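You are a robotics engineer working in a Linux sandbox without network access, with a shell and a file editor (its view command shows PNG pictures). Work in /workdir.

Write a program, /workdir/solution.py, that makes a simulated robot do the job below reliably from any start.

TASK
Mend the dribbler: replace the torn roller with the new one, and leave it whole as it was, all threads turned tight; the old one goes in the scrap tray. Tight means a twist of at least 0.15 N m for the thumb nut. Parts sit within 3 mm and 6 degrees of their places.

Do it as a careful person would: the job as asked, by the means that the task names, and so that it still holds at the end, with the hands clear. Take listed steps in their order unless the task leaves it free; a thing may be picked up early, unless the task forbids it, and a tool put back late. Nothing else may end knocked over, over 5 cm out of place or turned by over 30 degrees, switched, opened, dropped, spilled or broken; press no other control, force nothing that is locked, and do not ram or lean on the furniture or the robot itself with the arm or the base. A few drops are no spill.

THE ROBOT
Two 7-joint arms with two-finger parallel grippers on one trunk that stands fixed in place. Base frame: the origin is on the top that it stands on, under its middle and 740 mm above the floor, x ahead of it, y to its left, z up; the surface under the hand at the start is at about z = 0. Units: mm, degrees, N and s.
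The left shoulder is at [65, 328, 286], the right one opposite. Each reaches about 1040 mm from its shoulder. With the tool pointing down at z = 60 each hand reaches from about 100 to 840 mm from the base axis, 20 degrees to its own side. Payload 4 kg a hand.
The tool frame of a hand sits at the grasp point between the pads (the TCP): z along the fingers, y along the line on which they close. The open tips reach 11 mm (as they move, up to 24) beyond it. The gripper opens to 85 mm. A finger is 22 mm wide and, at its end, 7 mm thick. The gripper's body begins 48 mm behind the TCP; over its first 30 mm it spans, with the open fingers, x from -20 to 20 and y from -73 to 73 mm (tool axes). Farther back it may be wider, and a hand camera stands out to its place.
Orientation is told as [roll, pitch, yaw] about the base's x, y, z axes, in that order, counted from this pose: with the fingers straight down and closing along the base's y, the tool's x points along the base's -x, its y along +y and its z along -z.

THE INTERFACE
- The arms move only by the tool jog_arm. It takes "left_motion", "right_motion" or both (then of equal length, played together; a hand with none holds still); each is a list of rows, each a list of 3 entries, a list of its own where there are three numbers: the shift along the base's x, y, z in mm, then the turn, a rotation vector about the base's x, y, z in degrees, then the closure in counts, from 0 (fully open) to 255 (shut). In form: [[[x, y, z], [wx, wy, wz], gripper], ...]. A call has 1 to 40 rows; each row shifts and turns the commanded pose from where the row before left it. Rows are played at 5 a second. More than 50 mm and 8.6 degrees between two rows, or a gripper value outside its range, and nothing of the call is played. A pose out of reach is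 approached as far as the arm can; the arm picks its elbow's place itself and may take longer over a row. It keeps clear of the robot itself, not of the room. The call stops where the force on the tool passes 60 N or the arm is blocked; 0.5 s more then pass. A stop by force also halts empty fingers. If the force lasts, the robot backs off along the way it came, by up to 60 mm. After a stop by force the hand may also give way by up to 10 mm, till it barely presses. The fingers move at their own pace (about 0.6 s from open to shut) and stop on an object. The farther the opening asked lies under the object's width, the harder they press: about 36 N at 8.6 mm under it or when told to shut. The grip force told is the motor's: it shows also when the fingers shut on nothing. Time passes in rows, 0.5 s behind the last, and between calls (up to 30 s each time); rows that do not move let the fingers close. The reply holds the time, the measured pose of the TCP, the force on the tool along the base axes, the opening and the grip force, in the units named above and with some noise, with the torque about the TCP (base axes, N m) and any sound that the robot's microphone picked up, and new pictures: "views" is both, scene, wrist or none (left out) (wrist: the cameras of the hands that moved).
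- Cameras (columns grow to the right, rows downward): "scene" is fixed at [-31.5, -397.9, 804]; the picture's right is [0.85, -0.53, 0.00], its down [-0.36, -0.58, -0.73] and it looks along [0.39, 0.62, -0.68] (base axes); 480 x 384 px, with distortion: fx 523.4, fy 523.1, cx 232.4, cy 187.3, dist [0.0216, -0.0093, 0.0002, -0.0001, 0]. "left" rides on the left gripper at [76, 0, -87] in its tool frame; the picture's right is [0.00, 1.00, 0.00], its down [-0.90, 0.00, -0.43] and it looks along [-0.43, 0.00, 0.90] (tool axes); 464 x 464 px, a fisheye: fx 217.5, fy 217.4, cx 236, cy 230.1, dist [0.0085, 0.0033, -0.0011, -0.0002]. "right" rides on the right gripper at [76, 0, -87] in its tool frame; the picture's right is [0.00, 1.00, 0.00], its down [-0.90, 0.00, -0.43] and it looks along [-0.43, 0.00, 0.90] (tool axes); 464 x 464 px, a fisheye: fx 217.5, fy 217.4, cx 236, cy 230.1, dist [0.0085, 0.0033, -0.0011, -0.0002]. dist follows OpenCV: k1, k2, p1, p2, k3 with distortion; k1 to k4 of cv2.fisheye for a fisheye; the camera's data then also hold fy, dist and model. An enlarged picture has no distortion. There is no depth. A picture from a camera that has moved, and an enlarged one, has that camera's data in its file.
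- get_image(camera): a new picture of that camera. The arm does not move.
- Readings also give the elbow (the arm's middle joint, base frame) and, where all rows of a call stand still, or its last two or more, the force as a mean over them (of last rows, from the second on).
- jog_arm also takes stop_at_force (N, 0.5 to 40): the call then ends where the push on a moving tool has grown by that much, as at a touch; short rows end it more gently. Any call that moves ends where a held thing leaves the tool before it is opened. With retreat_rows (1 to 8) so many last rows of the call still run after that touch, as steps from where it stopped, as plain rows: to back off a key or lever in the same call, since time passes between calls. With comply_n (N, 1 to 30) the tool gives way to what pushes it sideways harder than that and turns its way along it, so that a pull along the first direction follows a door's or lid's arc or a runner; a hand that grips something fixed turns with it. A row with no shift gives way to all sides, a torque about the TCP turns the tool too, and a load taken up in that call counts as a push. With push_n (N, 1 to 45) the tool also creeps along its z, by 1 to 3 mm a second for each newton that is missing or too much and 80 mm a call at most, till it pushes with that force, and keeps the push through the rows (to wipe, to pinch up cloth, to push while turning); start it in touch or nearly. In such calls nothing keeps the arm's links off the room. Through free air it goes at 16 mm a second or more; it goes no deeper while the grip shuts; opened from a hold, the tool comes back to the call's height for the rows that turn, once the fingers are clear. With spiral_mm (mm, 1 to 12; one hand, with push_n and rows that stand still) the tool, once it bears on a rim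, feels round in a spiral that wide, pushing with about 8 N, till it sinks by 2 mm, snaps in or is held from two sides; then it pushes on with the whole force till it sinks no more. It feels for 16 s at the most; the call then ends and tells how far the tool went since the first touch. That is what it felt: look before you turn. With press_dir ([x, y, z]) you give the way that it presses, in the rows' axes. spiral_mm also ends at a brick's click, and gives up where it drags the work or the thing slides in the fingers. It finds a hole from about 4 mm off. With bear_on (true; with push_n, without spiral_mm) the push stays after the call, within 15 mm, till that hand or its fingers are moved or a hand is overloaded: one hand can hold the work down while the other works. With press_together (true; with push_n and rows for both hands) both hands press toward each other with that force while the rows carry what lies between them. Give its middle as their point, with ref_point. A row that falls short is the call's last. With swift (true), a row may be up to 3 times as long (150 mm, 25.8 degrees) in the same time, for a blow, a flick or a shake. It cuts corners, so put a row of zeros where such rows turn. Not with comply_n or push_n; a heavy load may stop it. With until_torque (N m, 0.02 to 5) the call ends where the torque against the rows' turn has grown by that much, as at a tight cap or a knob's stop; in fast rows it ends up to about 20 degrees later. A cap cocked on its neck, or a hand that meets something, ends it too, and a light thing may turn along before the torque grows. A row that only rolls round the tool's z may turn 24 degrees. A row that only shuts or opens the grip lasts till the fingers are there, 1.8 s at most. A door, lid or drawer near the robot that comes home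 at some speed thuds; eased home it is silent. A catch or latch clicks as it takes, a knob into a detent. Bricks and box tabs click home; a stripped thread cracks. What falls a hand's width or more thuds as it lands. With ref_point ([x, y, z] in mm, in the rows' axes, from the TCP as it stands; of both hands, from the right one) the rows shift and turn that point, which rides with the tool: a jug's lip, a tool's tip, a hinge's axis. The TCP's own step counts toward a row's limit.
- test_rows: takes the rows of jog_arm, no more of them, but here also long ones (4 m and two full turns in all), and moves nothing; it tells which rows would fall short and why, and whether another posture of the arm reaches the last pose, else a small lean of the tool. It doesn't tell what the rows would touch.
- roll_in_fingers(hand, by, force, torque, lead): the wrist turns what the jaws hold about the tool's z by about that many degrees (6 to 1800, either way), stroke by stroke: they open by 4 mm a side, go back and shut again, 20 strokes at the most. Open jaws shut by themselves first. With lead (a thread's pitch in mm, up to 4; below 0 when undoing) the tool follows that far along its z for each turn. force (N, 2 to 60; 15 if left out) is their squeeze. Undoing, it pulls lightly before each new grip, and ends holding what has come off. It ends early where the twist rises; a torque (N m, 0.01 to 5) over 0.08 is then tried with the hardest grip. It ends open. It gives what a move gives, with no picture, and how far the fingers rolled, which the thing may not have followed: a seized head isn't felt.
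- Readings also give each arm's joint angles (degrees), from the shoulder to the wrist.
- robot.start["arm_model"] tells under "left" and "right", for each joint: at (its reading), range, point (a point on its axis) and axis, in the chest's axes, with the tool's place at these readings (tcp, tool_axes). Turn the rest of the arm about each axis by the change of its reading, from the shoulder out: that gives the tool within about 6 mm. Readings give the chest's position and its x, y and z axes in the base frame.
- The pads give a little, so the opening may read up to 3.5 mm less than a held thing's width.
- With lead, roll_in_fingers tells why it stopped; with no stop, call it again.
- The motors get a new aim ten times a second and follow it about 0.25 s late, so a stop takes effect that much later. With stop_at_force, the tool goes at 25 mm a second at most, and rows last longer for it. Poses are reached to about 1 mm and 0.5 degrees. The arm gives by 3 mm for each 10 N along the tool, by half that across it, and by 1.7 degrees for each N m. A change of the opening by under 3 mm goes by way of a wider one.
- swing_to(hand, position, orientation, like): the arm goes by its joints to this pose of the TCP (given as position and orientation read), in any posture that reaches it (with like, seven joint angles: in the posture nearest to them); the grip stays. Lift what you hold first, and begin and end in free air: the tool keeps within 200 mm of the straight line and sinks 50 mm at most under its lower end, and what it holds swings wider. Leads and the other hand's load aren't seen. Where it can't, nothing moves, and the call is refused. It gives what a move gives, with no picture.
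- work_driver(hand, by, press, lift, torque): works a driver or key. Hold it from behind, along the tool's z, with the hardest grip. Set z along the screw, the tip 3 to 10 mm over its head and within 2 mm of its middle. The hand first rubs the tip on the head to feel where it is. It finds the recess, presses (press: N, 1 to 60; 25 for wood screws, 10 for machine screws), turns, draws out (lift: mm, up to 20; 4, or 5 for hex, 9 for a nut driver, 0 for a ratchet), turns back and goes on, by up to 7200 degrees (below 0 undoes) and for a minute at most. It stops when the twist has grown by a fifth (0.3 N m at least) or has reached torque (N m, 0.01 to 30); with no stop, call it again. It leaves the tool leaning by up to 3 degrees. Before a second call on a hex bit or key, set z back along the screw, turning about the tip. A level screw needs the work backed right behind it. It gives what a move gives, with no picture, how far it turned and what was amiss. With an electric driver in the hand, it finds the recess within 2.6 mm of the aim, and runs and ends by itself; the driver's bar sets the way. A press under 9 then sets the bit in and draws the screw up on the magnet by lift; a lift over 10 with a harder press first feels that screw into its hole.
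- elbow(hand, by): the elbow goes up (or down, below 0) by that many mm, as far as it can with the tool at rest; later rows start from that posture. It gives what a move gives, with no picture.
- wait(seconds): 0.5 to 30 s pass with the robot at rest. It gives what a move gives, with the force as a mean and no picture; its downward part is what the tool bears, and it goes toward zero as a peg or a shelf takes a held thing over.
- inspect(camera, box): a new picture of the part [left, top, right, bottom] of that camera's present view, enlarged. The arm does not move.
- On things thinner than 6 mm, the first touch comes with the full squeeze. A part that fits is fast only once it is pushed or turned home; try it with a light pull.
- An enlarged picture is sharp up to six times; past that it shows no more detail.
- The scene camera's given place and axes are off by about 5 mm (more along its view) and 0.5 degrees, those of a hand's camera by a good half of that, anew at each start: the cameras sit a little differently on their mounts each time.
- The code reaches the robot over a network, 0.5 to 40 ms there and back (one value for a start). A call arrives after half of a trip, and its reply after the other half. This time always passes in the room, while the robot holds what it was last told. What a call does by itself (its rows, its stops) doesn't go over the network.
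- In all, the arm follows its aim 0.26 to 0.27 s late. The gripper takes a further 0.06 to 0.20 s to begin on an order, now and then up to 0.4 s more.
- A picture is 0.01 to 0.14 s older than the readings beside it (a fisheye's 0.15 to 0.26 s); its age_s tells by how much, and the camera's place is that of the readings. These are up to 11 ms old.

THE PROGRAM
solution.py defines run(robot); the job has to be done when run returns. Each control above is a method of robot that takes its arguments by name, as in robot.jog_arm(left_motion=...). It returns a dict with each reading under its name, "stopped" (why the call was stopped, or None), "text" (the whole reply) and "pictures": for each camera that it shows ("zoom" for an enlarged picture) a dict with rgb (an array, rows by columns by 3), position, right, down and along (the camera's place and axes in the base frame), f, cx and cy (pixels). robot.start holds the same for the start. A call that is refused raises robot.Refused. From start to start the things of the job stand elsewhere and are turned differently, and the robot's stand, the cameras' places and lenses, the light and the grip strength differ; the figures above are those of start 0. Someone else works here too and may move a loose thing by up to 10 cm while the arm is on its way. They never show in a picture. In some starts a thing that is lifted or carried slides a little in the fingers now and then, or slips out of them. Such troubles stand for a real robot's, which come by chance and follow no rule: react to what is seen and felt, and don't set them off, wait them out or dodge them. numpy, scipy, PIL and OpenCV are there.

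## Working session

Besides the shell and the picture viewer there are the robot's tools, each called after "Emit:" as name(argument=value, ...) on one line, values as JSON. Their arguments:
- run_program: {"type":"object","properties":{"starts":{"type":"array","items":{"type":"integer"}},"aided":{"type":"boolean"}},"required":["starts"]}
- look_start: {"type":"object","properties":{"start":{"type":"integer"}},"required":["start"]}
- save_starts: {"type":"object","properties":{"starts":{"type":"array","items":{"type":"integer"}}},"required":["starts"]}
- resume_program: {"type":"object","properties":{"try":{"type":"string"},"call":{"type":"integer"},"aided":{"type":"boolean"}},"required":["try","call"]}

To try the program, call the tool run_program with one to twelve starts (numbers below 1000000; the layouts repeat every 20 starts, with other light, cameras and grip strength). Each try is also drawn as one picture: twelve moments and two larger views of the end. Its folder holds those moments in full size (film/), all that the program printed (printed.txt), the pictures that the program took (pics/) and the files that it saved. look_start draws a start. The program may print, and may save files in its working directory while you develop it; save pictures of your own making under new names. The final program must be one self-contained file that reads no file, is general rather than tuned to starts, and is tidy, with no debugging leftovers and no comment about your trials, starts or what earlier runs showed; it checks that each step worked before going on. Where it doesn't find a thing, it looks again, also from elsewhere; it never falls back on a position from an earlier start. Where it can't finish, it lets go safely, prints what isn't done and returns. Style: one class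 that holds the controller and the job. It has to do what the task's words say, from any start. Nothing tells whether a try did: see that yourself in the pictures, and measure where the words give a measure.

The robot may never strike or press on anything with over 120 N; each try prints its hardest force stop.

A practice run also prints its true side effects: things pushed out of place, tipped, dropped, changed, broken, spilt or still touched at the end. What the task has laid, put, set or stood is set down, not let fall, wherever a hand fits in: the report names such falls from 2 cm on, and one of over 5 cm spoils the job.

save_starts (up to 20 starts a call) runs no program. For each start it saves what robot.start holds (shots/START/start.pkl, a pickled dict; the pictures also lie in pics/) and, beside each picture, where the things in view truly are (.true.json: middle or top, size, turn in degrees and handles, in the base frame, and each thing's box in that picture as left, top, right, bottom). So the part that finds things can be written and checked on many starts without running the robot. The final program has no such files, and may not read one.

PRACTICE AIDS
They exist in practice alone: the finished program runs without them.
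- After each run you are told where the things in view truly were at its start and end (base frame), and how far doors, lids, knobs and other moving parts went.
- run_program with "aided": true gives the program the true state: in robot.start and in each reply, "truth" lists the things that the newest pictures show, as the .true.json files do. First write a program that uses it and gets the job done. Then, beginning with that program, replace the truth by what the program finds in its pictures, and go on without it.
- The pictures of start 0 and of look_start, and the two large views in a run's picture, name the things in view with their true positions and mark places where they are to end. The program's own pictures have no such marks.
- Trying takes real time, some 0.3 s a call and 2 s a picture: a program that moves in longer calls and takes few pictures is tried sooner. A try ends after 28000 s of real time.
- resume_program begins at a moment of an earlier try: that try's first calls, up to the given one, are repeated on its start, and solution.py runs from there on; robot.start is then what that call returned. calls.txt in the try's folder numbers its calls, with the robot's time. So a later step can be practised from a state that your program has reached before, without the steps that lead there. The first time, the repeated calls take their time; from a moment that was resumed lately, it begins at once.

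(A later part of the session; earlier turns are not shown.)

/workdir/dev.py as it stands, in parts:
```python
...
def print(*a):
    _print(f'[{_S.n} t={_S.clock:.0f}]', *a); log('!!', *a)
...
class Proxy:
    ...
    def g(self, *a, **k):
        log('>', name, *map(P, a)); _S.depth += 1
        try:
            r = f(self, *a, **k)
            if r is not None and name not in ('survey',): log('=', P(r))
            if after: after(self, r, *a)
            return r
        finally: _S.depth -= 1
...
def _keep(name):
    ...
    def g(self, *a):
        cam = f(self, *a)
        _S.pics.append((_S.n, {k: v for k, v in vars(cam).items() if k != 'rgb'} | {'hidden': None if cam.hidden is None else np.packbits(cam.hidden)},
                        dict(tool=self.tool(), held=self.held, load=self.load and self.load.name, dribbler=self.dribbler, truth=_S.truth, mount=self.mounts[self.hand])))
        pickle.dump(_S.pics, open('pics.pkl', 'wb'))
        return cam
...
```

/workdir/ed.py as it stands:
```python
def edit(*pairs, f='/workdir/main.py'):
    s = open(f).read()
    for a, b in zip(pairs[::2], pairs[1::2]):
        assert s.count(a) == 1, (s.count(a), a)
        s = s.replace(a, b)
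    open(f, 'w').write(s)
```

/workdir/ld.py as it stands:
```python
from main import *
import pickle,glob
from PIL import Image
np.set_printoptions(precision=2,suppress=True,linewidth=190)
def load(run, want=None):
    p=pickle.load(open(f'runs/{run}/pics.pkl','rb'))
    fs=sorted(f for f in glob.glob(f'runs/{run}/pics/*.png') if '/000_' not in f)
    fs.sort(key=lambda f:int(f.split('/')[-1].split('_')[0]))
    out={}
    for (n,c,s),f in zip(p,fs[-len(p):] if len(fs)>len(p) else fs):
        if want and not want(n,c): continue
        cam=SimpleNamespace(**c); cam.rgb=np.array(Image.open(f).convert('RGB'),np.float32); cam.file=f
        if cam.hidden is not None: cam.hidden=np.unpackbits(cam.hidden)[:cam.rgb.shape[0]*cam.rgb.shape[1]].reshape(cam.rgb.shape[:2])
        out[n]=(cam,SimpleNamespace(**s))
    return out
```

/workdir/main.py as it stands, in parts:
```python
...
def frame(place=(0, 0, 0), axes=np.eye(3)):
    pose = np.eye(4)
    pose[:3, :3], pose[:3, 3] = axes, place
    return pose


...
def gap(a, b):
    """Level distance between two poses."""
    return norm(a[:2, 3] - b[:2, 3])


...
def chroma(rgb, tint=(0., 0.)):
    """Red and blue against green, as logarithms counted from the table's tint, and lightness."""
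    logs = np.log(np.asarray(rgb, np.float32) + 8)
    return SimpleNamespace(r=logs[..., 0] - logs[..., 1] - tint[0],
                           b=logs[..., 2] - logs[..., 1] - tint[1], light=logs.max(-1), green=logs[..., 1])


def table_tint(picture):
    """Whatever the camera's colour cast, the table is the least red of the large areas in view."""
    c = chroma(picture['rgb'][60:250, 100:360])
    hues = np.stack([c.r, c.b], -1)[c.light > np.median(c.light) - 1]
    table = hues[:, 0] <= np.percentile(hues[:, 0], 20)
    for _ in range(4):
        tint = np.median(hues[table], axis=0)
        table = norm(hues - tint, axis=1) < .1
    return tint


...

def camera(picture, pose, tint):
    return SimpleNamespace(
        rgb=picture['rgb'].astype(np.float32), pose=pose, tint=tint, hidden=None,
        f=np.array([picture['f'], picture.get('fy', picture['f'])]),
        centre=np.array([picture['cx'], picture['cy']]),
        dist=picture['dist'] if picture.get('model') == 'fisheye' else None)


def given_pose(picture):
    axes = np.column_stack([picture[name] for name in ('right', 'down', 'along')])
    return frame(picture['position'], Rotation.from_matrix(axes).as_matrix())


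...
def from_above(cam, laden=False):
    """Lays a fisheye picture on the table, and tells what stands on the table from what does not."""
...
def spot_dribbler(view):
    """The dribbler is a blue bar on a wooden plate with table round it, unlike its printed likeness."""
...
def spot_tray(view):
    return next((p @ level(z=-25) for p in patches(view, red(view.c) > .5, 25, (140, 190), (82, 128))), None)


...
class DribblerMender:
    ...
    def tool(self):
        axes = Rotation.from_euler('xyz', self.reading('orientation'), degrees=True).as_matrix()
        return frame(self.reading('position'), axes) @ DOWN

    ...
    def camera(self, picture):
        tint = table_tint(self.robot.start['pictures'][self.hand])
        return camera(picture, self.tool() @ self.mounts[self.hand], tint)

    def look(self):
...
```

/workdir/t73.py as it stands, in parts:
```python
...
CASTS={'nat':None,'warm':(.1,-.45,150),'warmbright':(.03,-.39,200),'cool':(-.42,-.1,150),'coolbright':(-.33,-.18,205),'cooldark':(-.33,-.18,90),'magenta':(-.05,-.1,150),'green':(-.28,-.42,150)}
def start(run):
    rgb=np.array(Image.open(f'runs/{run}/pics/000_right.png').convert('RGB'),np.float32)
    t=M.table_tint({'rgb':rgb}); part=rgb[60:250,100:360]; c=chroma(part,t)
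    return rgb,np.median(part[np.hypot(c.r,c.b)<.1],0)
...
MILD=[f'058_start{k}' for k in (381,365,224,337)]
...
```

View /workdir/m.png

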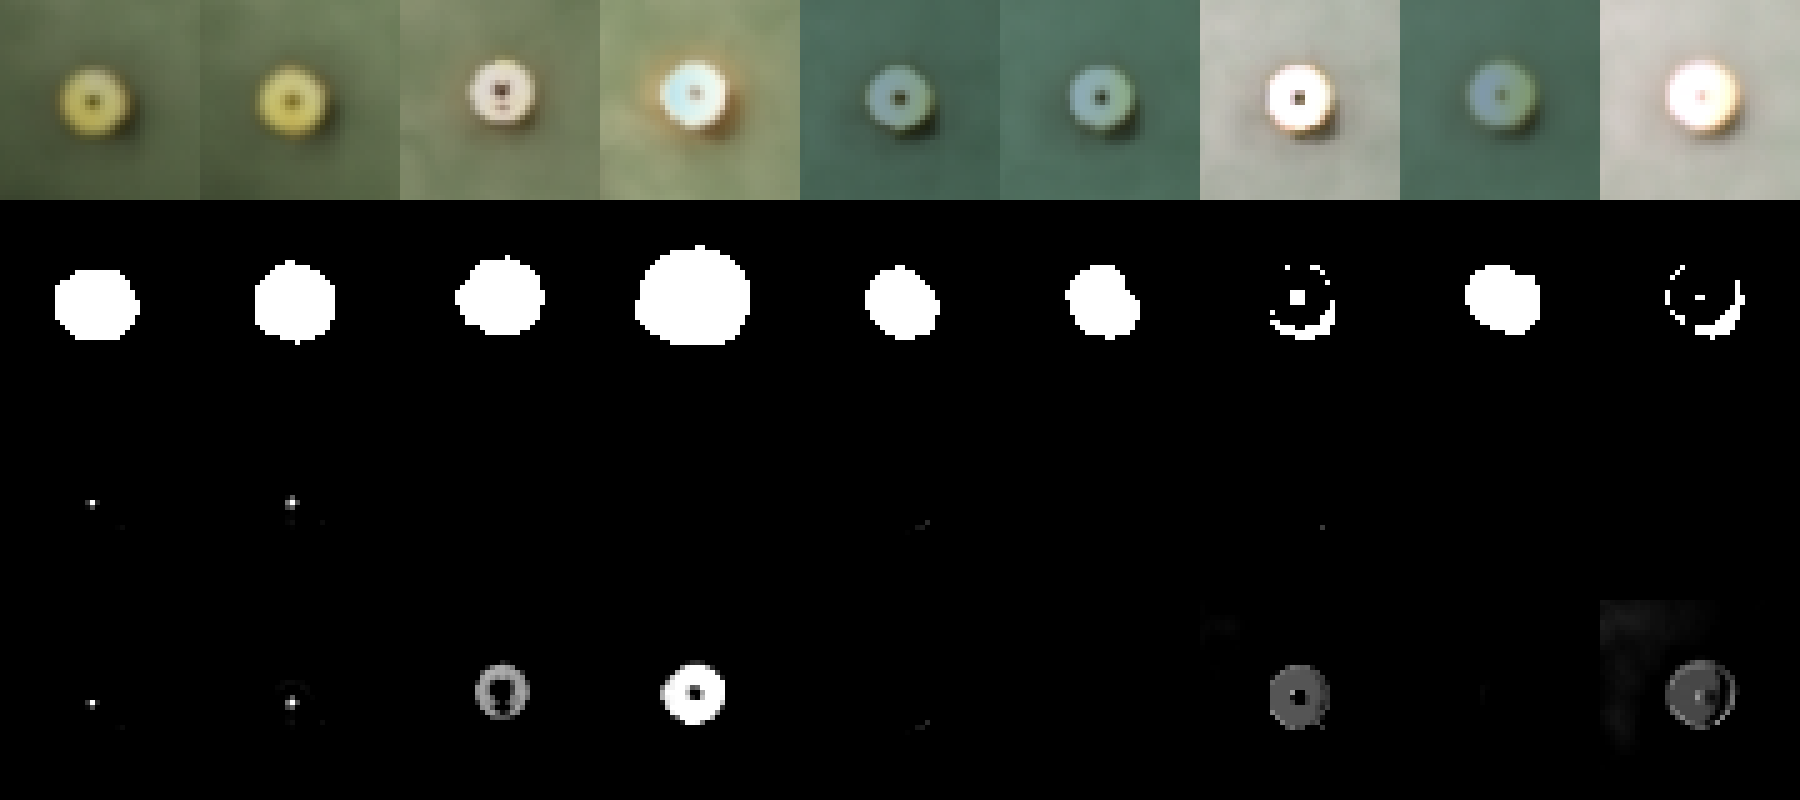

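```bash
cd /workdir && cat > t75.py <<'EOF'
import t73
from t73 import *
t73.CASTS.clear(); t73.CASTS.update({'nat':None,'135':135,'145':145,'155':155})
def caster(run,cast):
    if cast is None: return lambda cam:cam
    rgb,med=start(run); g=np.float32(max(cast/med[1],1)); tint=M.table_tint({'rgb':np.clip(rgb*g,0,255)})
    def f(cam):
        c=copy.copy(cam); c.rgb=np.clip(cam.rgb*g,0,255); c.tint=tint; return c
    return f
t73.caster=caster
runs=[r for r in sorted(os.listdir('runs')) if r[:3]>='046' and os.path.exists(f'runs/{r}/pics.pkl') and start(r)[1][1]<135 and len(os.listdir(f'runs/{r}/pics'))>60]
print([(r,start(r)[1][1]) for r in runs])
t73.MILD[:]=runs
with Pool(2) as p: out=p.map(one,runs,1)
res=sum((o[0] for o in out),[]); close=sum((o[1] for o in out),[])
T=collections.defaultdict(lambda:np.zeros(3,int))
for r in res: T[r[3],r[2]]+=r[4:7]
for k in dict.fromkeys(r[3] for r in res):
    print(f'{k:12}',*[f'{L}: {T[k,L][0]}/{T[k,L][1]} +{T[k,L][2]}  ' for L in CASTS])
for k in dict.fromkeys(r[3] for r in close):
    print(f'{k:16}',end='')
    for L in CASTS:
        a=np.array([r[4:] for r in close if r[3]==k and r[2]==L],float).reshape(-1,4); g=a[:,0]>0
        if len(a): print(f'| {L} {g.sum()}/{len(a)} bad{np.sum(g&((a[:,1]>2)|(a[:,2]>4)))} q{a[:,3].min():.2f}',end=' ')
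    print()
for r in res:
    if r[2]=='145' and (r[4]<r[5] or r[6]): print(r)
for r in close:
    if r[2] in('145','nat') and (not r[4] or r[5]>2 or r[6]>4): print(r)
EOF
time OMP_NUM_THREADS=1 python3 t75.py
```

```text
[('046_start230', np.float32(125.0)), ('046_start231', np.float32(131.0)), ('046_start279', np.float32(114.0)), ('046_start40', np.float32(106.0)), ('047_start230', np.float32(125.0)), ('047_start231', np.float32(131.0)), ('047_start279', np.float32(114.0)), ('047_start40', np.float32(106.0)), ('048_start230', np.float32(125.0)), ('048_start231', np.float32(131.0)), ('048_start279', np.float32(114.0)), ('048_start40', np.float32(106.0)), ('051_start11', np.float32(124.0)), ('051_start231', np.float32(131.0)), ('051_start40', np.float32(106.0)), ('058_start323', np.float32(104.0)), ('058_start365', np.float32(129.0)), ('058_start380', np.float32(126.0)), ('058_start381', np.float32(104.0))]
new roller   nat: 129/130 +0   135: 129/130 +0   145: 128/130 +0   155: 127/130 +0  
thumb nut    nat: 251/279 +3   135: 277/279 +3   145: 278/279 +8   155: 278/279 +7  
bridge       nat: 72/72 +0   135: 72/72 +0   145: 72/72 +0   155: 72/72 +0  
tray         nat: 204/204 +0   135: 204/204 +0   145: 204/204 +0   155: 204/204 +0  
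drib         nat: 19/19 +0   135: 19/19 +0   145: 19/19 +0   155: 19/19 +0  
leaf         nat: 204/204 +0   135: 204/204 +0   145: 204/204 +0   155: 204/204 +0  
loc bridge      | nat 59/59 bad0 q0.81 | 135 59/59 bad0 q0.81 | 145 59/59 bad0 q0.82 | 155 59/59 bad0 q0.82 
loc new roller  | nat 42/42 bad0 q0.94 | 135 42/42 bad0 q0.94 | 145 42/42 bad0 q0.93 | 155 42/42 bad0 q0.92 
held new roller | nat 21/21 bad1 q0.78 | 135 21/21 bad1 q0.78 | 145 21/21 bad1 q0.76 | 155 21/21 bad1 q0.72 
held bridge     | nat 19/19 bad0 q0.68 | 135 19/19 bad0 q0.66 | 145 19/19 bad0 q0.66 | 155 19/19 bad0 q0.66 
loc thumb nut   | nat 51/54 bad4 q0.14 | 135 51/54 bad4 q0.06 | 145 52/54 bad5 q0.11 | 155 52/54 bad5 q0.17 
held thumb nut  | nat 40/40 bad0 q0.85 | 135 40/40 bad0 q0.79 | 145 40/40 bad0 q0.78 | 155 40/40 bad0 q0.79 
cal             | nat 19/19 bad0 q0.75 | 135 19/19 bad0 q0.75 | 145 19/19 bad0 q0.75 | 155 19/19 bad0 q0.75 
loc torn roller | nat 4/4 bad0 q0.86 | 135 4/4 bad0 q0.86 | 145 4/4 bad0 q0.86 | 155 4/4 bad0 q0.85 
('046_start279', 6, '145', 'thumb nut', 0, 0, 1, [[327.0, 187.0]])
('046_start279', 71, '145', 'thumb nut', 1, 1, 1, [[321.0, 188.0]])
('048_start279', 174, '145', 'thumb nut', 2, 2, 1, [[433.0, -2.0]])
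('048_start279', 182, '145', 'thumb nut', 2, 2, 1, [[431.0, -2.0]])
('058_start323', 148, '145', 'thumb nut', 2, 2, 1, [[355.0, 66.0]])
('058_start323', 198, '145', 'thumb nut', 2, 2, 1, [[354.0, 65.0]])
('058_start323', 334, '145', 'thumb nut', 0, 1, 0, [])
('058_start365', 71, '145', 'new roller', 0, 1, 0, [])
('058_start365', 142, '145', 'new roller', 0, 1, 0, [])
('058_start365', 195, '145', 'thumb nut', 2, 2, 1, [[356.0, 65.0]])
('058_start380', 73, '145', 'thumb nut', 1, 1, 1, [[497.0, 104.0]])
('046_start230', 325, 'nat', 'loc thumb nut', np.True_, np.float64(0.08396337237429784), np.float64(179.28734833981034), np.float64(0.9662162162162162))
('046_start230', 325, '145', 'loc thumb nut', np.True_, np.float64(0.09818924722366583), np.float64(179.5481078505672), np.float64(0.948051948051948))
('046_start40', 73, 'nat', 'loc thumb nut', np.False_, np.float64(12.113929910254896), np.float64(178.54718635312713), np.float64(0.1483050847457627))
('046_start40', 340, 'nat', 'loc thumb nut', np.True_, np.float64(0.10387078501649051), np.float64(179.51658553753825), np.float64(0.948051948051948))
('046_start40', 356, 'nat', 'loc thumb nut', np.True_, np.float64(0.12295953522051782), np.float64(179.66487176531817), np.float64(0.717391304347826))
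('046_start40', 386, 'nat', 'loc thumb nut', np.False_, np.float64(15.236280846884444), np.float64(3.3241066068814833), np.float64(0.40782122905027934))
('046_start40', 73, '145', 'loc thumb nut', np.False_, np.float64(11.925496838314269), np.float64(178.6766908133425), np.float64(0.10504201680672269))
('046_start40', 340, '145', 'loc thumb nut', np.True_, np.float64(0.0799532284184293), np.float64(179.6551378470037), np.float64(0.9235668789808917))
('046_start40', 356, '145', 'loc thumb nut', np.True_, np.float64(0.5637433306689436), np.float64(179.733268367117), np.float64(0.7934782608695652))
('046_start40', 386, '145', 'loc thumb nut', np.False_, np.float64(22.556546880334558), np.float64(83.69461226087772), np.float64(0.30864197530864196))
('048_start279', 116, 'nat', 'loc thumb nut', np.False_, np.float64(20.32205755562874), np.float64(0.3896535336900993), np.float64(0.13690476190476192))
('048_start279', 116, '145', 'loc thumb nut', np.True_, np.float64(0.14317041066163746), np.float64(179.47722145845202), np.float64(0.9298245614035088))
('048_start40', 294, 'nat', 'held new roller', np.True_, np.float64(4.669750716758495), np.float64(4.063898934794102), np.float64(0.7798165137614679))
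('048_start40', 294, '145', 'held new roller', np.True_, np.float64(4.630496308635326), np.float64(4.016373804477566), np.float64(0.8073394495412844))
('058_start323', 311, 'nat', 'loc thumb nut', np.True_, np.float64(0.08799532763501573), np.float64(179.49202726553676), np.float64(0.9932432432432432))
('058_start323', 311, '145', 'loc thumb nut', np.True_, np.float64(0.10534689106600831), np.float64(179.58622356090802), np.float64(0.9933774834437086))
real	2m53.082s
user	5m15.289s
sys	0m3.452s
```

```bash
cd /workdir && cat > e39.py <<'EOF'
from ed import edit
edit('''def table_tint(picture):
    """Whatever the camera's colour cast, the table is the least red of the large areas in view."""
    c = chroma(picture['rgb'][60:250, 100:360])
    hues = np.stack([c.r, c.b], -1)[c.light > np.median(c.light) - 1]
    table = hues[:, 0] <= np.percentile(hues[:, 0], 20)
    for _ in range(4):
        tint = np.median(hues[table], axis=0)
        table = norm(hues - tint, axis=1) < .1
    return tint
''', '''def table_colour(picture):
    """Whatever the camera's colour cast, the table is the least red of the large areas in view."""
    rgb = picture['rgb'][60:250, 100:360]
    c = chroma(rgb)
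    lit = c.light > np.median(c.light) - 1
    table = lit & (c.r <= np.percentile(c.r[lit], 20))
    for _ in range(4):
        table = lit & (np.hypot(c.r - np.median(c.r[table]), c.b - np.median(c.b[table])) < .1)
    return rgb[table].mean(0).astype(np.float32)
''', '''def camera(picture, pose, tint):
    return SimpleNamespace(
        rgb=picture['rgb'].astype(np.float32), pose=pose, tint=tint, hidden=None,
''', '''def camera(picture, pose, table):
    """A picture to measure in, from a camera that shows the table in this colour. A dim one is brightened."""
    gain = np.maximum(136 / table[1], np.float32(1))
    c = chroma(table * gain)
    return SimpleNamespace(
        rgb=np.minimum(picture['rgb'].astype(np.float32) * gain, 255), pose=pose, tint=(c.r, c.b), hidden=None,
''', '''        tint = table_tint(self.robot.start['pictures'][self.hand])
        return camera(picture, self.tool() @ self.mounts[self.hand], tint)
''', '''        table = table_colour(self.robot.start['pictures'][self.hand])
        return camera(picture, self.tool() @ self.mounts[self.hand], table)
''')
edit('''| {'hidden': None if''', '''| {'gain': max(136 / table_colour(self.robot.start['pictures'][self.hand])[1], 1), 'hidden': None if''', f='dev.py')
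edit('''cam.file=f
''', '''cam.file=f; cam.rgb=np.minimum(cam.rgb*np.float32(c.get('gain',1)),255)
''', f='ld.py')
EOF
python3 e39.py && cat > t76.py <<'EOF'
# start views of every saved start
import glob, pickle, json, numpy as np, warnings
import main as M, main_v10 as V
from multiprocessing import Pool
warnings.simplefilter('error')
def one(d):
    s=pickle.load(open(d+'/start.pkl','rb')); out=[]
    for h in ('right','left'):
        p=s['pictures'][h]; cam=M.camera(p,M.given_pose(p),M.table_colour(p)); v=M.from_above(cam)
        assert cam.rgb.dtype==np.float32
        T=json.load(open(f'{d}/pics/000_{h}.true.json')); T=T['things'] if isinstance(T,dict) else T
        t={x['name']:x for x in T}
        at=lambda n:M.frame(t[n]['centre']) if n in t else None
        dr=M.spot_dribbler(v); tr=M.spot_tray(v)
        ok=lambda q,n,tol:np.nan if at(n) is None else 0 if q is None else 1 if M.gap(q,at(n))<tol else -1
        out.append((d,h,np.linalg.norm(np.array(cam.tint)-V.table_tint(p)),ok(dr,'bearing bridge',20),ok(tr,'scrap tray',25),M.table_colour(p)[1]))
    return out
with Pool(2) as p: R=sum(p.map(one,sorted(glob.glob('shots/*'))),[])
print('tint diff',np.percentile([r[2] for r in R],[50,90,99,100]), 'green',np.percentile([r[5] for r in R],[0,10,50,90,100]))
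for h in ('right','left'):
    for k,n in ((3,'dribbler'),(4,'tray')):
        a=np.array([r[k] for r in R if r[1]==h]); print(h,n,'found',(a==1).sum(),'missed',(a==0).sum(),'wrong',(a==-1).sum())
print('neither',[a[0] for a,b in zip(R[::2],R[1::2]) if a[3]!=1 and b[3]!=1])
EOF
OMP_NUM_THREADS=1 python3 t76.py
```

```text
tint diff [0.00365307 0.00962451 0.01285577 0.01659609] green [101.83777618 124.44297485 141.26650238 158.95718994 220.46607971]
right dribbler found 216 missed 4 wrong 0
right tray found 210 missed 8 wrong 2
left dribbler found 216 missed 4 wrong 0
left tray found 202 missed 15 wrong 3
neither []Exception ignored in: <_io.FileIO name='shots/215/start.pkl' mode='rb' closefd=True>
Traceback (most recent call last):
  File "/workdir/t76.py", line 7, in one
    s=pickle.load(open(d+'/start.pkl','rb')); out=[]
ResourceWarning: unclosed file <_io.BufferedReader name='shots/215/start.pkl'>
Exception ignored in: <_io.FileIO name='shots/0/start.pkl' mode='rb' closefd=True>
Traceback (most recent call last):
  File "/workdir/t76.py", line 7, in one
    s=pickle.load(open(d+'/start.pkl','rb')); out=[]
ResourceWarning: unclosed file <_io.BufferedReader name='shots/0/start.pkl'>
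Exception ignored in: <_io.FileIO name='shots/0/pics/000_right.true.json' mode='rb' closefd=True>
Traceback (most recent call last):
  File "/workdir/t76.py", line 11, in one
    T=json.load(open(f'{d}/pics/000_{h}.true.json')); T=T['things'] if isinstance(T,dict) else T
ResourceWarning: unclosed file <_io.TextIOWrapper name='shots/0/pics/000_right.true.json' mode='r' encoding='UTF-8'>
Exception ignored in: <_io.FileIO name='shots/215/pics/000_right.true.json' mode='rb' closefd=True>
Traceback (most recent call last):
  File "/workdir/t76.py", line 11, in one
    T=json.load(open(f'{d}/pics/000_{h}.true.json')); T=T['things'] if isinstance(T,dict) else T
ResourceWarning: unclosed file <_io.TextIOWrapper name='shots/215/pics/000_right.true.json' mode='r' encoding='UTF-8'>
Exception ignored in: <_io.FileIO name='shots/0/pics/000_left.true.json' mode='rb' closefd=True>
Traceback (most recent call last):
  File "/workdir/t76.py", line 11, in one
    T=json.load(open(f'{d}/pics/000_{h}.true.json')); T=T['things'] if isinstance(T,dict) else T
ResourceWarning: unclosed file <_io.TextIOWrapper name='shots/0/pics/000_left.true.json' mode='r' encoding='UTF-8'>
Exception ignored in: <_io.FileIO name='shots/1/start.pkl' mode='rb' closefd=True>
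Traceback (most recent call last):
  File "/workdir/t76.py", line 7, in one
    s=pickle.load(open(d+'/start.pkl','rb')); out=[]
ResourceWarning: unclosed file <_io.BufferedReader name='shots/1/start.pkl'>
Exception ignored in: <_io.FileIO name='shots/215/pics/000_left.true.json' mode='rb' closefd=True>
Traceback (most recent call last):
  File "/workdir/t76.py", line 11, in one
    T=json.load(open(f'{d}/pics/000_{h}.true.json')); T=T['things'] if isinstance(T,dict) else T
ResourceWarning: unclosed file <_io.TextIOWrapper name='shots/215/pics/000_left.true.json' mode='r' encoding='UTF-8'>
Exception ignored in: <_io.FileIO name='shots/216/start.pkl' mode='rb' closefd=True>
Traceback (most recent call last):
  File "/workdir/t76.py", line 7, in one
    s=pickle.load(open(d+'/start.pkl','rb')); out=[]
ResourceWarning: unclosed file <_io.BufferedReader name='shots/216/start.pkl'>
Exception ignored in: <_io.FileIO name='shots/1/pics/000_right.true.json' mode='rb' closefd=True>
Traceback (most recent call last):
  File "/workdir/t76.py", line 11, in one
    T=json.load(open(f'{d}/pics/000_{h}.true.json')); T=T['things'] if isinstance(T,dict) else T
ResourceWarning: unclosed file <_io.TextIOWrapper name='shots/1/pics/000_right.true.json' mode='r' encoding='UTF-8'>
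Exception ignored in: <_io.FileIO name='shots/216/pics/000_right.true.json' mode='rb' closefd=True>
Traceback (most recent call last):
  File "/workdir/t76.py", line 11, in one
    T=json.load(open(f'{d}/pics/000_{h}.true.json')); T=T['things'] if isinstance(T,dict) else T
ResourceWarning: unclosed file <_io.TextIOWrapper name='shots/216/pics/000_right.true.json' mode='r' encoding='UTF-8'>
Exception ignored in: <_io.FileIO name='shots/1/pics/000_left.true.json' mode='rb' closefd=True>
Traceback (most recent call last):
  File "/workdir/t76.py", line 11, in one
    T=json.load(open(f'{d}/pics/000_{h}.true.json')); T=T['things'] if isinstance(T,dict) else T
ResourceWarning: unclosed file <_io.TextIOWrapper name='shots/1/pics/000_left.true.json' mode='r' encoding='UTF-8'>
Exception ignored in: <_io.FileIO name='shots/10/start.pkl' mode='rb' closefd=True>
Traceback (most recent call last):
  File "/workdir/t76.py", line 7, in one
    s=pickle.load(open(d+'/start.pkl','rb')); out=[]
ResourceWarning: unclosed file <_io.BufferedReader name='shots/10/start.pkl'>
Exception ignored in: <_io.FileIO name='shots/216/pics/000_left.true.json' mode='rb' closefd=True>
Traceback (most recent call last):
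  File "/workdir/t76.py", line 11, in one
    T=json.load(open(f'{d}/pics/000_{h}.true.json')); T=T['things'] if isinstance(T,dict) else T
ResourceWarning: unclosed file <_io.TextIOWrapper name='shots/216/pics/000_left.true.json' mode='r' encoding='UTF-8'>
Exception ignored in: <_io.FileIO name='shots/217/start.pkl' mode='rb' closefd=True>
Traceback (most recent call last):
  File "/workdir/t76.py", line 7, in one
    s=pickle.load(open(d+'/start.pkl','rb')); out=[]
ResourceWarning: unclosed file <_io.BufferedReader name='shots/217/start.pkl'>
Exception ignored in: <_io.FileIO name='shots/10/pics/000_right.true.json' mode='rb' closefd=True>
Traceback (most recent call last):
  File "/workdir/t76.py", line 11, in one
    T=json.load(open(f'{d}/pics/000_{h}.true.json')); T=T['things'] if isinstance(T,dict) else T
ResourceWarning: unclosed file <_io.TextIOWrapper name='shots/10/pics/000_right.true.json' mode='r' encoding='UTF-8'>
Exception ignored in: <_io.FileIO name='shots/217/pics/000_right.true.json' mode='rb' closefd=True>
Traceback (most recent call last):
  File "/workdir/t76.py", line 11, in one
    T=json.load(open(f'{d}/pics/000_{h}.true.json')); T=T['things'] if isinstance(T,dict) else T
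ResourceWarning: unclosed file <_io.TextIOWrapper name='shots/217/pics/000_right.true.json' mode='r' encoding='UTF-8'>
Exception ignored in: <_io.FileIO name='shots/10/pics/000_left.true.json' mode='rb' closefd=True>
Traceback (most recent call last):
  File "/workdir/t76.py", line 11, in one
    T=json.load(open(f'{d}/pics/000_{h}.true.json')); T=T['things'] if isinstance(T,dict) else T
ResourceWarning: unclosed file <_io.TextIOWrapper name='shots/10/pics/000_left.true.json' mode='r' encoding='UTF-8'>
Exception ignored in: <_io.FileIO name='shots/11/start.pkl' mode='rb' closefd=True>
Traceback (most recent call last):
  File "/workdir/t76.py", line 7, in one
    s=pickle.load(open(d+'/start.pkl','rb')); out=[]
ResourceWarning: unclosed file <_io.BufferedReader name='shots/11/start.pkl'>
Exception ignored in: <_io.FileIO name='shots/217/pics/000_left.true.json' mode='rb' closefd=True>
Traceback (most recent call last):
  File "/workdir/t76.py", line 11, in one
    T=json.load(open(f'{d}/pics/000_{h}.true.json')); T=T['things'] if isinstance(T,dict) else T
ResourceWarning: unclosed file <_io.TextIOWrapper name='shots/217/pics/000_left.true.json' mode='r' encoding='UTF-8'>
Exception ignored in: <_io.FileIO name='shots/218/start.pkl' mode='rb' closefd=True>
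Traceback (most recent call last):
  File "/workdir/t76.py", line 7, in one
    s=pickle.load(open(d+'/start.pkl','rb')); out=[]
ResourceWarning: unclosed file <_io.BufferedReader name='shots/218/start.pkl'>
Exception ignored in: <_io.FileIO name='shots/11/pics/000_right.true.json' mode='rb' closefd=True>
Traceback (most recent call last):
  File "/workdir/t76.py", line 11, in one
    T=json.load(open(f'{d}/pics/000_{h}.true.json')); T=T['things'] if isinstance(T,dict) else T
ResourceWarning: unclosed file <_io.TextIOWrapper name='shots/11/pics/000_right.true.json' mode='r' encoding='UTF-8'>
Exception ignored in: <_io.FileIO name='shots/218/pics/000_right.true.json' mode='rb' closefd=True>
Traceback (most recent call last):
  File "/workdir/t76.py", line 11, in one
    T=json.load(open(f'{d}/pics/000_{h}.true.json')); T=T['things'] if isinstance(T,dict) else T
ResourceWarning: unclosed file <_io.TextIOWrapper name='shots/218/pics/000_right.true.json' mode='r' encoding='UTF-8'>
Exception ignored in: <_io.FileIO name='shots/11/pics/000_left.true.json' mode='rb' closefd=True>
Traceback (most recent call last):
  File "/workdir/t76.py", line 11, in one
    T=json.load(open(f'{d}/pics/000_{h}.true.json')); T=T['things'] if isinstance(T,dict) else T
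ResourceWarning: unclosed file <_io.TextIOWrapper name='shots/11/pics/000_left.true.json' mode='r' encoding='UTF-8'>
Exception ignored in: <_io.FileIO name='shots/12/start.pkl' mode='rb' closefd=True>
Traceback (most recent call last):
  File "/workdir/t76.py", line 7, in one
    s=pickle.load(open(d+'/start.pkl','rb')); out=[]
ResourceWarning: unclosed file <_io.BufferedReader name='shots/12/start.pkl'>
Exception ignored in: <_io.FileIO name='shots/218/pics/000_left.true.json' mode='rb' closefd=True>
Traceback (most recent call last):
  File "/workdir/t76.py", line 11, in one
    T=json.load(open(f'{d}/pics/000_{h}.true.json')); T=T['things'] if isinstance(T,dict) else T
ResourceWarning: unclosed file <_io.TextIOWrapper name='shots/218/pics/000_left.true.json' mode='r' encoding='UTF-8'>
Exception ignored in: <_io.FileIO name='shots/219/start.pkl' mode='rb' closefd=True>
Traceback (most recent call last):
  File "/workdir/t76.py", line 7, in one
    s=pickle.load(open(d+'/start.pkl','rb')); out=[]
ResourceWarning: unclosed file <_io.BufferedReader name='shots/219/start.pkl'>
Exception ignored in: <_io.FileIO name='shots/12/pics/000_right.true.json' mode='rb' closefd=True>
Traceback (most recent call last):
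  File "/workdir/t76.py", line 11, in one
    T=json.load(open(f'{d}/pics/000_{h}.true.json')); T=T['things'] if isinstance(T,dict) else T
ResourceWarning: unclosed file <_io.TextIOWrapper name='shots/12/pics/000_right.true.json' mode='r' encoding='UTF-8'>
Exception ignored in: <_io.FileIO name='shots/219/pics/000_right.true.json' mode='rb' closefd=True>
Traceback (most recent call last):
  File "/workdir/t76.py", line 11, in one
    T=json.load(open(f'{d}/pics/000_{h}.true.json')); T=T['things'] if isinstance(T,dict) else T
ResourceWarning: unclosed file <_io.TextIOWrapper name='shots/219/pics/000_right.true.json' mode='r' encoding='UTF-8'>
Exception ignored in: <_io.FileIO name='shots/12/pics/000_left.true.json' mode='rb' closefd=True>
Traceback (most recent call last):
  File "/workdir/t76.py", line 11, in one
    T=json.load(open(f'{d}/pics/000_{h}.true.json')); T=T['things'] if isinstance(T,dict) else T
ResourceWarning: unclosed file <_io.TextIOWrapper name='shots/12/pics/000_left.true.json' mode='r' encoding='UTF-8'>
Exception ignored in: <_io.FileIO name='shots/13/start.pkl' mode='rb' closefd=True>
Traceback (most recent call last):
  File "/workdir/t76.py", line 7, in one
    s=pickle.load(open(d+'/start.pkl','rb')); out=[]
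ResourceWarning: unclosed file <_io.BufferedReader name='shots/13/start.pkl'>
Exception ignored in: <_io.FileIO name='shots/219/pics/000_left.true.json' mode='rb' closefd=True>
Traceback (most recent call last):
  File "/workdir/t76.py", line 11, in one
    T=json.load(open(f'{d}/pics/000_{h}.true.json')); T=T['things'] if isinstance(T,dict) else T
ResourceWarning: unclosed file <_io.TextIOWrapper name='shots/219/pics/000_left.true.json' mode='r' encoding='UTF-8'>
Exception ignored in: <_io.FileIO name='shots/13/pics/000_right.true.json' mode='rb' closefd=True>
Traceback (most recent call last):
  File "/workdir/t76.py", line 11, in one
    T=json.load(open(f'{d}/pics/000_{h}.true.json')); T=T['things'] if isinstance(T,dict) else T
ResourceWarning: unclosed file <_io.TextIOWrapper name='shots/13/pics/000_right.true.json' mode='r' encoding='UTF-8'>
Exception ignored in: <_io.FileIO name='shots/220/start.pkl' mode='rb' closefd=True>
Traceback (most recent call last):
  File "/workdir/t76.py", line 7, in one
    s=pickle.load(open(d+'/start.pkl','rb')); out=[]
ResourceWarning: unclosed file <_io.BufferedReader name='shots/220/start.pkl'>
Exception ignored in: <_io.FileIO name='shots/13/pics/000_left.true.json' mode='rb' closefd=True>
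Traceback (most recent call last):
  File "/workdir/t76.py", line 11, in one
    T=json.load(open(f'{d}/pics/000_{h}.true.json')); T=T['things'] if isinstance(T,dict) else T
ResourceWarning: unclosed file <_io.TextIOWrapper name='shots/13/pics/000_left.true.json' mode='r' encoding='UTF-8'>
Exception ignored in: <_io.FileIO name='shots/220/pics/000_right.true.json' mode='rb' closefd=True>
Traceback (most recent call last):
  File "/workdir/t76.py", line 11, in one
    T=json.load(open(f'{d}/pics/000_{h}.true.json')); T=T['things'] if isinstance(T,dict) else T
ResourceWarning: unclosed file <_io.TextIOWrapper name='shots/220/pics/000_right.true.json' mode='r' encoding='UTF-8'>
Exception ignored in: <_io.FileIO name='shots/14/start.pkl' mode='rb' closefd=True>
Traceback (most recent call last):
  File "/workdir/t76.py", line 7, in one
    s=pickle.load(open(d+'/start.pkl','rb')); out=[]
ResourceWarning: unclosed file <_io.BufferedReader name='shots/14/start.pkl'>
Exception ignored in: <_io.FileIO name='shots/220/pics/000_left.true.json' mode='rb' closefd=True>
Traceback (most recent call last):
  File "/workdir/t76.py", line 11, in one
    T=json.load(open(f'{d}/pics/000_{h}.true.json')); T=T['things'] if isinstance(T,dict) else T
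ResourceWarning: unclosed file <_io.TextIOWrapper name='shots/220/pics/000_left.true.json' mode='r' encoding='UTF-8'>
Exception ignored in: <_io.FileIO name='shots/14/pics/000_right.true.json' mode='rb' closefd=True>
Traceback (most recent call last):
  File "/workdir/t76.py", line 11, in one
    T=json.load(open(f'{d}/pics/000_{h}.true.json')); T=T['things'] if isinstance(T,dict) else T
ResourceWarning: unclosed file <_io.TextIOWrapper name='shots/14/pics/000_right.true.json' mode='r' encoding='UTF-8'>
Exception ignored in: <_io.FileIO name='shots/221/start.pkl' mode='rb' closefd=True>
Traceback (most recent call last):
  File "/workdir/t76.py", line 7, in one
    s=pickle.load(open(d+'/start.pkl','rb')); out=[]
ResourceWarning: unclosed file <_io.BufferedReader name='shots/221/start.pkl'>
Exception ignored in: <_io.FileIO name='shots/14/pics/000_left.true.json' mode='rb' closefd=True>
Traceback (most recent call last):
  File "/workdir/t76.py", line 11, in one
    T=json.load(open(f'{d}/pics/000_{h}.true.json')); T=T['things'] if isinstance(T,dict) else T
ResourceWarning: unclosed file <_io.TextIOWrapper name='shots/14/pics/000_left.true.json' mode='r' encoding='UTF-8'>
Exception ignored in: <_io.FileIO name='shots/221/pics/000_right.true.json' mode='rb' closefd=True>
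Traceback (most recent call last):
  File "/workdir/t76.py", line 11, in one
    T=json.load(open(f'{d}/pics/000_{h}.true.json')); T=T['things'] if isinstance(T,dict) else T
ResourceWarning: unclosed file <_io.TextIOWrapper name='shots/221/pics/000_right.true.json' mode='r' encoding='UTF-8'>
Exception ignored in: <_io.FileIO name='shots/15/start.pkl' mode='rb' closefd=True>
Traceback (most recent call last):
  File "/workdir/t76.py", line 7, in one
    s=pickle.load(open(d+'/start.pkl','rb')); out=[]
ResourceWarning: unclosed file <_io.BufferedReader name='shots/15/start.pkl'>
< truncated lines 211-3095 >
...t.true.json' mode='r' encoding='UTF-8'>
Exception ignored in: <_io.FileIO name='shots/372/pics/000_left.true.json' mode='rb' closefd=True>
Traceback (most recent call last):
  File "/workdir/t76.py", line 11, in one
    T=json.load(open(f'{d}/pics/000_{h}.true.json')); T=T['things'] if isinstance(T,dict) else T
ResourceWarning: unclosed file <_io.TextIOWrapper name='shots/372/pics/000_left.true.json' mode='r' encoding='UTF-8'>
Exception ignored in: <_io.FileIO name='shots/373/start.pkl' mode='rb' closefd=True>
Traceback (most recent call last):
  File "/workdir/t76.py", line 7, in one
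    s=pickle.load(open(d+'/start.pkl','rb')); out=[]
ResourceWarning: unclosed file <_io.BufferedReader name='shots/373/start.pkl'>
Exception ignored in: <_io.FileIO name='shots/6/pics/000_left.true.json' mode='rb' closefd=True>
Traceback (most recent call last):
  File "/workdir/t76.py", line 11, in one
    T=json.load(open(f'{d}/pics/000_{h}.true.json')); T=T['things'] if isinstance(T,dict) else T
ResourceWarning: unclosed file <_io.TextIOWrapper name='shots/6/pics/000_left.true.json' mode='r' encoding='UTF-8'>
Exception ignored in: <_io.FileIO name='shots/7/start.pkl' mode='rb' closefd=True>
Traceback (most recent call last):
  File "/workdir/t76.py", line 7, in one
    s=pickle.load(open(d+'/start.pkl','rb')); out=[]
ResourceWarning: unclosed file <_io.BufferedReader name='shots/7/start.pkl'>
Exception ignored in: <_io.FileIO name='shots/373/pics/000_right.true.json' mode='rb' closefd=True>
Traceback (most recent call last):
  File "/workdir/t76.py", line 11, in one
    T=json.load(open(f'{d}/pics/000_{h}.true.json')); T=T['things'] if isinstance(T,dict) else T
ResourceWarning: unclosed file <_io.TextIOWrapper name='shots/373/pics/000_right.true.json' mode='r' encoding='UTF-8'>
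Exception ignored in: <_io.FileIO name='shots/7/pics/000_right.true.json' mode='rb' closefd=True>
Traceback (most recent call last):
  File "/workdir/t76.py", line 11, in one
    T=json.load(open(f'{d}/pics/000_{h}.true.json')); T=T['things'] if isinstance(T,dict) else T
ResourceWarning: unclosed file <_io.TextIOWrapper name='shots/7/pics/000_right.true.json' mode='r' encoding='UTF-8'>
Exception ignored in: <_io.FileIO name='shots/373/pics/000_left.true.json' mode='rb' closefd=True>
Traceback (most recent call last):
  File "/workdir/t76.py", line 11, in one
    T=json.load(open(f'{d}/pics/000_{h}.true.json')); T=T['things'] if isinstance(T,dict) else T
ResourceWarning: unclosed file <_io.TextIOWrapper name='shots/373/pics/000_left.true.json' mode='r' encoding='UTF-8'>
Exception ignored in: <_io.FileIO name='shots/374/start.pkl' mode='rb' closefd=True>
Traceback (most recent call last):
  File "/workdir/t76.py", line 7, in one
    s=pickle.load(open(d+'/start.pkl','rb')); out=[]
ResourceWarning: unclosed file <_io.BufferedReader name='shots/374/start.pkl'>
Exception ignored in: <_io.FileIO name='shots/7/pics/000_left.true.json' mode='rb' closefd=True>
Traceback (most recent call last):
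  File "/workdir/t76.py", line 11, in one
    T=json.load(open(f'{d}/pics/000_{h}.true.json')); T=T['things'] if isinstance(T,dict) else T
ResourceWarning: unclosed file <_io.TextIOWrapper name='shots/7/pics/000_left.true.json' mode='r' encoding='UTF-8'>
Exception ignored in: <_io.FileIO name='shots/74/start.pkl' mode='rb' closefd=True>
Traceback (most recent call last):
  File "/workdir/t76.py", line 7, in one
    s=pickle.load(open(d+'/start.pkl','rb')); out=[]
ResourceWarning: unclosed file <_io.BufferedReader name='shots/74/start.pkl'>
Exception ignored in: <_io.FileIO name='shots/374/pics/000_right.true.json' mode='rb' closefd=True>
Traceback (most recent call last):
  File "/workdir/t76.py", line 11, in one
    T=json.load(open(f'{d}/pics/000_{h}.true.json')); T=T['things'] if isinstance(T,dict) else T
ResourceWarning: unclosed file <_io.TextIOWrapper name='shots/374/pics/000_right.true.json' mode='r' encoding='UTF-8'>
Exception ignored in: <_io.FileIO name='shots/74/pics/000_right.true.json' mode='rb' closefd=True>
Traceback (most recent call last):
  File "/workdir/t76.py", line 11, in one
    T=json.load(open(f'{d}/pics/000_{h}.true.json')); T=T['things'] if isinstance(T,dict) else T
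ResourceWarning: unclosed file <_io.TextIOWrapper name='shots/74/pics/000_right.true.json' mode='r' encoding='UTF-8'>
Exception ignored in: <_io.FileIO name='shots/374/pics/000_left.true.json' mode='rb' closefd=True>
Traceback (most recent call last):
  File "/workdir/t76.py", line 11, in one
    T=json.load(open(f'{d}/pics/000_{h}.true.json')); T=T['things'] if isinstance(T,dict) else T
ResourceWarning: unclosed file <_io.TextIOWrapper name='shots/374/pics/000_left.true.json' mode='r' encoding='UTF-8'>
Exception ignored in: <_io.FileIO name='shots/375/start.pkl' mode='rb' closefd=True>
Traceback (most recent call last):
  File "/workdir/t76.py", line 7, in one
    s=pickle.load(open(d+'/start.pkl','rb')); out=[]
ResourceWarning: unclosed file <_io.BufferedReader name='shots/375/start.pkl'>
Exception ignored in: <_io.FileIO name='shots/74/pics/000_left.true.json' mode='rb' closefd=True>
Traceback (most recent call last):
  File "/workdir/t76.py", line 11, in one
    T=json.load(open(f'{d}/pics/000_{h}.true.json')); T=T['things'] if isinstance(T,dict) else T
ResourceWarning: unclosed file <_io.TextIOWrapper name='shots/74/pics/000_left.true.json' mode='r' encoding='UTF-8'>
Exception ignored in: <_io.FileIO name='shots/8/start.pkl' mode='rb' closefd=True>
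Traceback (most recent call last):
  File "/workdir/t76.py", line 7, in one
    s=pickle.load(open(d+'/start.pkl','rb')); out=[]
ResourceWarning: unclosed file <_io.BufferedReader name='shots/8/start.pkl'>
Exception ignored in: <_io.FileIO name='shots/375/pics/000_right.true.json' mode='rb' closefd=True>
Traceback (most recent call last):
  File "/workdir/t76.py", line 11, in one
    T=json.load(open(f'{d}/pics/000_{h}.true.json')); T=T['things'] if isinstance(T,dict) else T
ResourceWarning: unclosed file <_io.TextIOWrapper name='shots/375/pics/000_right.true.json' mode='r' encoding='UTF-8'>
Exception ignored in: <_io.FileIO name='shots/8/pics/000_right.true.json' mode='rb' closefd=True>
Traceback (most recent call last):
  File "/workdir/t76.py", line 11, in one
    T=json.load(open(f'{d}/pics/000_{h}.true.json')); T=T['things'] if isinstance(T,dict) else T
ResourceWarning: unclosed file <_io.TextIOWrapper name='shots/8/pics/000_right.true.json' mode='r' encoding='UTF-8'>
Exception ignored in: <_io.FileIO name='shots/375/pics/000_left.true.json' mode='rb' closefd=True>
Traceback (most recent call last):
  File "/workdir/t76.py", line 11, in one
    T=json.load(open(f'{d}/pics/000_{h}.true.json')); T=T['things'] if isinstance(T,dict) else T
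ResourceWarning: unclosed file <_io.TextIOWrapper name='shots/375/pics/000_left.true.json' mode='r' encoding='UTF-8'>
Exception ignored in: <_io.FileIO name='shots/8/pics/000_left.true.json' mode='rb' closefd=True>
Traceback (most recent call last):
  File "/workdir/t76.py", line 11, in one
    T=json.load(open(f'{d}/pics/000_{h}.true.json')); T=T['things'] if isinstance(T,dict) else T
ResourceWarning: unclosed file <_io.TextIOWrapper name='shots/8/pics/000_left.true.json' mode='r' encoding='UTF-8'>
Exception ignored in: <_io.FileIO name='shots/376/start.pkl' mode='rb' closefd=True>
Traceback (most recent call last):
  File "/workdir/t76.py", line 7, in one
    s=pickle.load(open(d+'/start.pkl','rb')); out=[]
ResourceWarning: unclosed file <_io.BufferedReader name='shots/376/start.pkl'>
Exception ignored in: <_io.FileIO name='shots/9/start.pkl' mode='rb' closefd=True>
Traceback (most recent call last):
  File "/workdir/t76.py", line 7, in one
    s=pickle.load(open(d+'/start.pkl','rb')); out=[]
ResourceWarning: unclosed file <_io.BufferedReader name='shots/9/start.pkl'>
Exception ignored in: <_io.FileIO name='shots/376/pics/000_right.true.json' mode='rb' closefd=True>
Traceback (most recent call last):
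  File "/workdir/t76.py", line 11, in one
    T=json.load(open(f'{d}/pics/000_{h}.true.json')); T=T['things'] if isinstance(T,dict) else T
ResourceWarning: unclosed file <_io.TextIOWrapper name='shots/376/pics/000_right.true.json' mode='r' encoding='UTF-8'>
Exception ignored in: <_io.FileIO name='shots/9/pics/000_right.true.json' mode='rb' closefd=True>
Traceback (most recent call last):
  File "/workdir/t76.py", line 11, in one
    T=json.load(open(f'{d}/pics/000_{h}.true.json')); T=T['things'] if isinstance(T,dict) else T
ResourceWarning: unclosed file <_io.TextIOWrapper name='shots/9/pics/000_right.true.json' mode='r' encoding='UTF-8'>
Exception ignored in: <_io.FileIO name='shots/376/pics/000_left.true.json' mode='rb' closefd=True>
Traceback (most recent call last):
  File "/workdir/t76.py", line 11, in one
    T=json.load(open(f'{d}/pics/000_{h}.true.json')); T=T['things'] if isinstance(T,dict) else T
ResourceWarning: unclosed file <_io.TextIOWrapper name='shots/376/pics/000_left.true.json' mode='r' encoding='UTF-8'>
Exception ignored in: <_io.FileIO name='shots/377/start.pkl' mode='rb' closefd=True>
Traceback (most recent call last):
  File "/workdir/t76.py", line 7, in one
    s=pickle.load(open(d+'/start.pkl','rb')); out=[]
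ResourceWarning: unclosed file <_io.BufferedReader name='shots/377/start.pkl'>
Exception ignored in: <_io.FileIO name='shots/9/pics/000_left.true.json' mode='rb' closefd=True>
Traceback (most recent call last):
  File "/workdir/t76.py", line 11, in one
    T=json.load(open(f'{d}/pics/000_{h}.true.json')); T=T['things'] if isinstance(T,dict) else T
ResourceWarning: unclosed file <_io.TextIOWrapper name='shots/9/pics/000_left.true.json' mode='r' encoding='UTF-8'>
Exception ignored in: <_io.FileIO name='shots/377/pics/000_right.true.json' mode='rb' closefd=True>
Traceback (most recent call last):
  File "/workdir/t76.py", line 11, in one
    T=json.load(open(f'{d}/pics/000_{h}.true.json')); T=T['things'] if isinstance(T,dict) else T
ResourceWarning: unclosed file <_io.TextIOWrapper name='shots/377/pics/000_right.true.json' mode='r' encoding='UTF-8'>
Exception ignored in: <_io.FileIO name='shots/377/pics/000_left.true.json' mode='rb' closefd=True>
Traceback (most recent call last):
  File "/workdir/t76.py", line 11, in one
    T=json.load(open(f'{d}/pics/000_{h}.true.json')); T=T['things'] if isinstance(T,dict) else T
ResourceWarning: unclosed file <_io.TextIOWrapper name='shots/377/pics/000_left.true.json' mode='r' encoding='UTF-8'>
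Exception ignored in: <_io.FileIO name='shots/378/start.pkl' mode='rb' closefd=True>
Traceback (most recent call last):
  File "/workdir/t76.py", line 7, in one
    s=pickle.load(open(d+'/start.pkl','rb')); out=[]
ResourceWarning: unclosed file <_io.BufferedReader name='shots/378/start.pkl'>
Exception ignored in: <_io.FileIO name='shots/378/pics/000_right.true.json' mode='rb' closefd=True>
Traceback (most recent call last):
  File "/workdir/t76.py", line 11, in one
    T=json.load(open(f'{d}/pics/000_{h}.true.json')); T=T['things'] if isinstance(T,dict) else T
ResourceWarning: unclosed file <_io.TextIOWrapper name='shots/378/pics/000_right.true.json' mode='r' encoding='UTF-8'>
Exception ignored in: <_io.FileIO name='shots/378/pics/000_left.true.json' mode='rb' closefd=True>
Traceback (most recent call last):
  File "/workdir/t76.py", line 11, in one
    T=json.load(open(f'{d}/pics/000_{h}.true.json')); T=T['things'] if isinstance(T,dict) else T
ResourceWarning: unclosed file <_io.TextIOWrapper name='shots/378/pics/000_left.true.json' mode='r' encoding='UTF-8'>
Exception ignored in: <_io.FileIO name='shots/379/start.pkl' mode='rb' closefd=True>
Traceback (most recent call last):
  File "/workdir/t76.py", line 7, in one
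    s=pickle.load(open(d+'/start.pkl','rb')); out=[]
ResourceWarning: unclosed file <_io.BufferedReader name='shots/379/start.pkl'>
Exception ignored in: <_io.FileIO name='shots/379/pics/000_right.true.json' mode='rb' closefd=True>
Traceback (most recent call last):
  File "/workdir/t76.py", line 11, in one
    T=json.load(open(f'{d}/pics/000_{h}.true.json')); T=T['things'] if isinstance(T,dict) else T
ResourceWarning: unclosed file <_io.TextIOWrapper name='shots/379/pics/000_right.true.json' mode='r' encoding='UTF-8'>
Exception ignored in: <_io.FileIO name='shots/379/pics/000_left.true.json' mode='rb' closefd=True>
Traceback (most recent call last):
  File "/workdir/t76.py", line 11, in one
    T=json.load(open(f'{d}/pics/000_{h}.true.json')); T=T['things'] if isinstance(T,dict) else T
ResourceWarning: unclosed file <_io.TextIOWrapper name='shots/379/pics/000_left.true.json' mode='r' encoding='UTF-8'>
Exception ignored in: <_io.FileIO name='shots/380/start.pkl' mode='rb' closefd=True>
Traceback (most recent call last):
  File "/workdir/t76.py", line 7, in one
    s=pickle.load(open(d+'/start.pkl','rb')); out=[]
ResourceWarning: unclosed file <_io.BufferedReader name='shots/380/start.pkl'>
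Exception ignored in: <_io.FileIO name='shots/380/pics/000_right.true.json' mode='rb' closefd=True>
Traceback (most recent call last):
  File "/workdir/t76.py", line 11, in one
    T=json.load(open(f'{d}/pics/000_{h}.true.json')); T=T['things'] if isinstance(T,dict) else T
ResourceWarning: unclosed file <_io.TextIOWrapper name='shots/380/pics/000_right.true.json' mode='r' encoding='UTF-8'>
Exception ignored in: <_io.FileIO name='shots/380/pics/000_left.true.json' mode='rb' closefd=True>
Traceback (most recent call last):
  File "/workdir/t76.py", line 11, in one
    T=json.load(open(f'{d}/pics/000_{h}.true.json')); T=T['things'] if isinstance(T,dict) else T
ResourceWarning: unclosed file <_io.TextIOWrapper name='shots/380/pics/000_left.true.json' mode='r' encoding='UTF-8'>
Exception ignored in: <_io.FileIO name='shots/381/start.pkl' mode='rb' closefd=True>
Traceback (most recent call last):
  File "/workdir/t76.py", line 7, in one
    s=pickle.load(open(d+'/start.pkl','rb')); out=[]
ResourceWarning: unclosed file <_io.BufferedReader name='shots/381/start.pkl'>
Exception ignored in: <_io.FileIO name='shots/381/pics/000_right.true.json' mode='rb' closefd=True>
Traceback (most recent call last):
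  File "/workdir/t76.py", line 11, in one
    T=json.load(open(f'{d}/pics/000_{h}.true.json')); T=T['things'] if isinstance(T,dict) else T
ResourceWarning: unclosed file <_io.TextIOWrapper name='shots/381/pics/000_right.true.json' mode='r' encoding='UTF-8'>
Exception ignored in: <_io.FileIO name='shots/381/pics/000_left.true.json' mode='rb' closefd=True>
Traceback (most recent call last):
  File "/workdir/t76.py", line 11, in one
    T=json.load(open(f'{d}/pics/000_{h}.true.json')); T=T['things'] if isinstance(T,dict) else T
ResourceWarning: unclosed file <_io.TextIOWrapper name='shots/381/pics/000_left.true.json' mode='r' encoding='UTF-8'>
```

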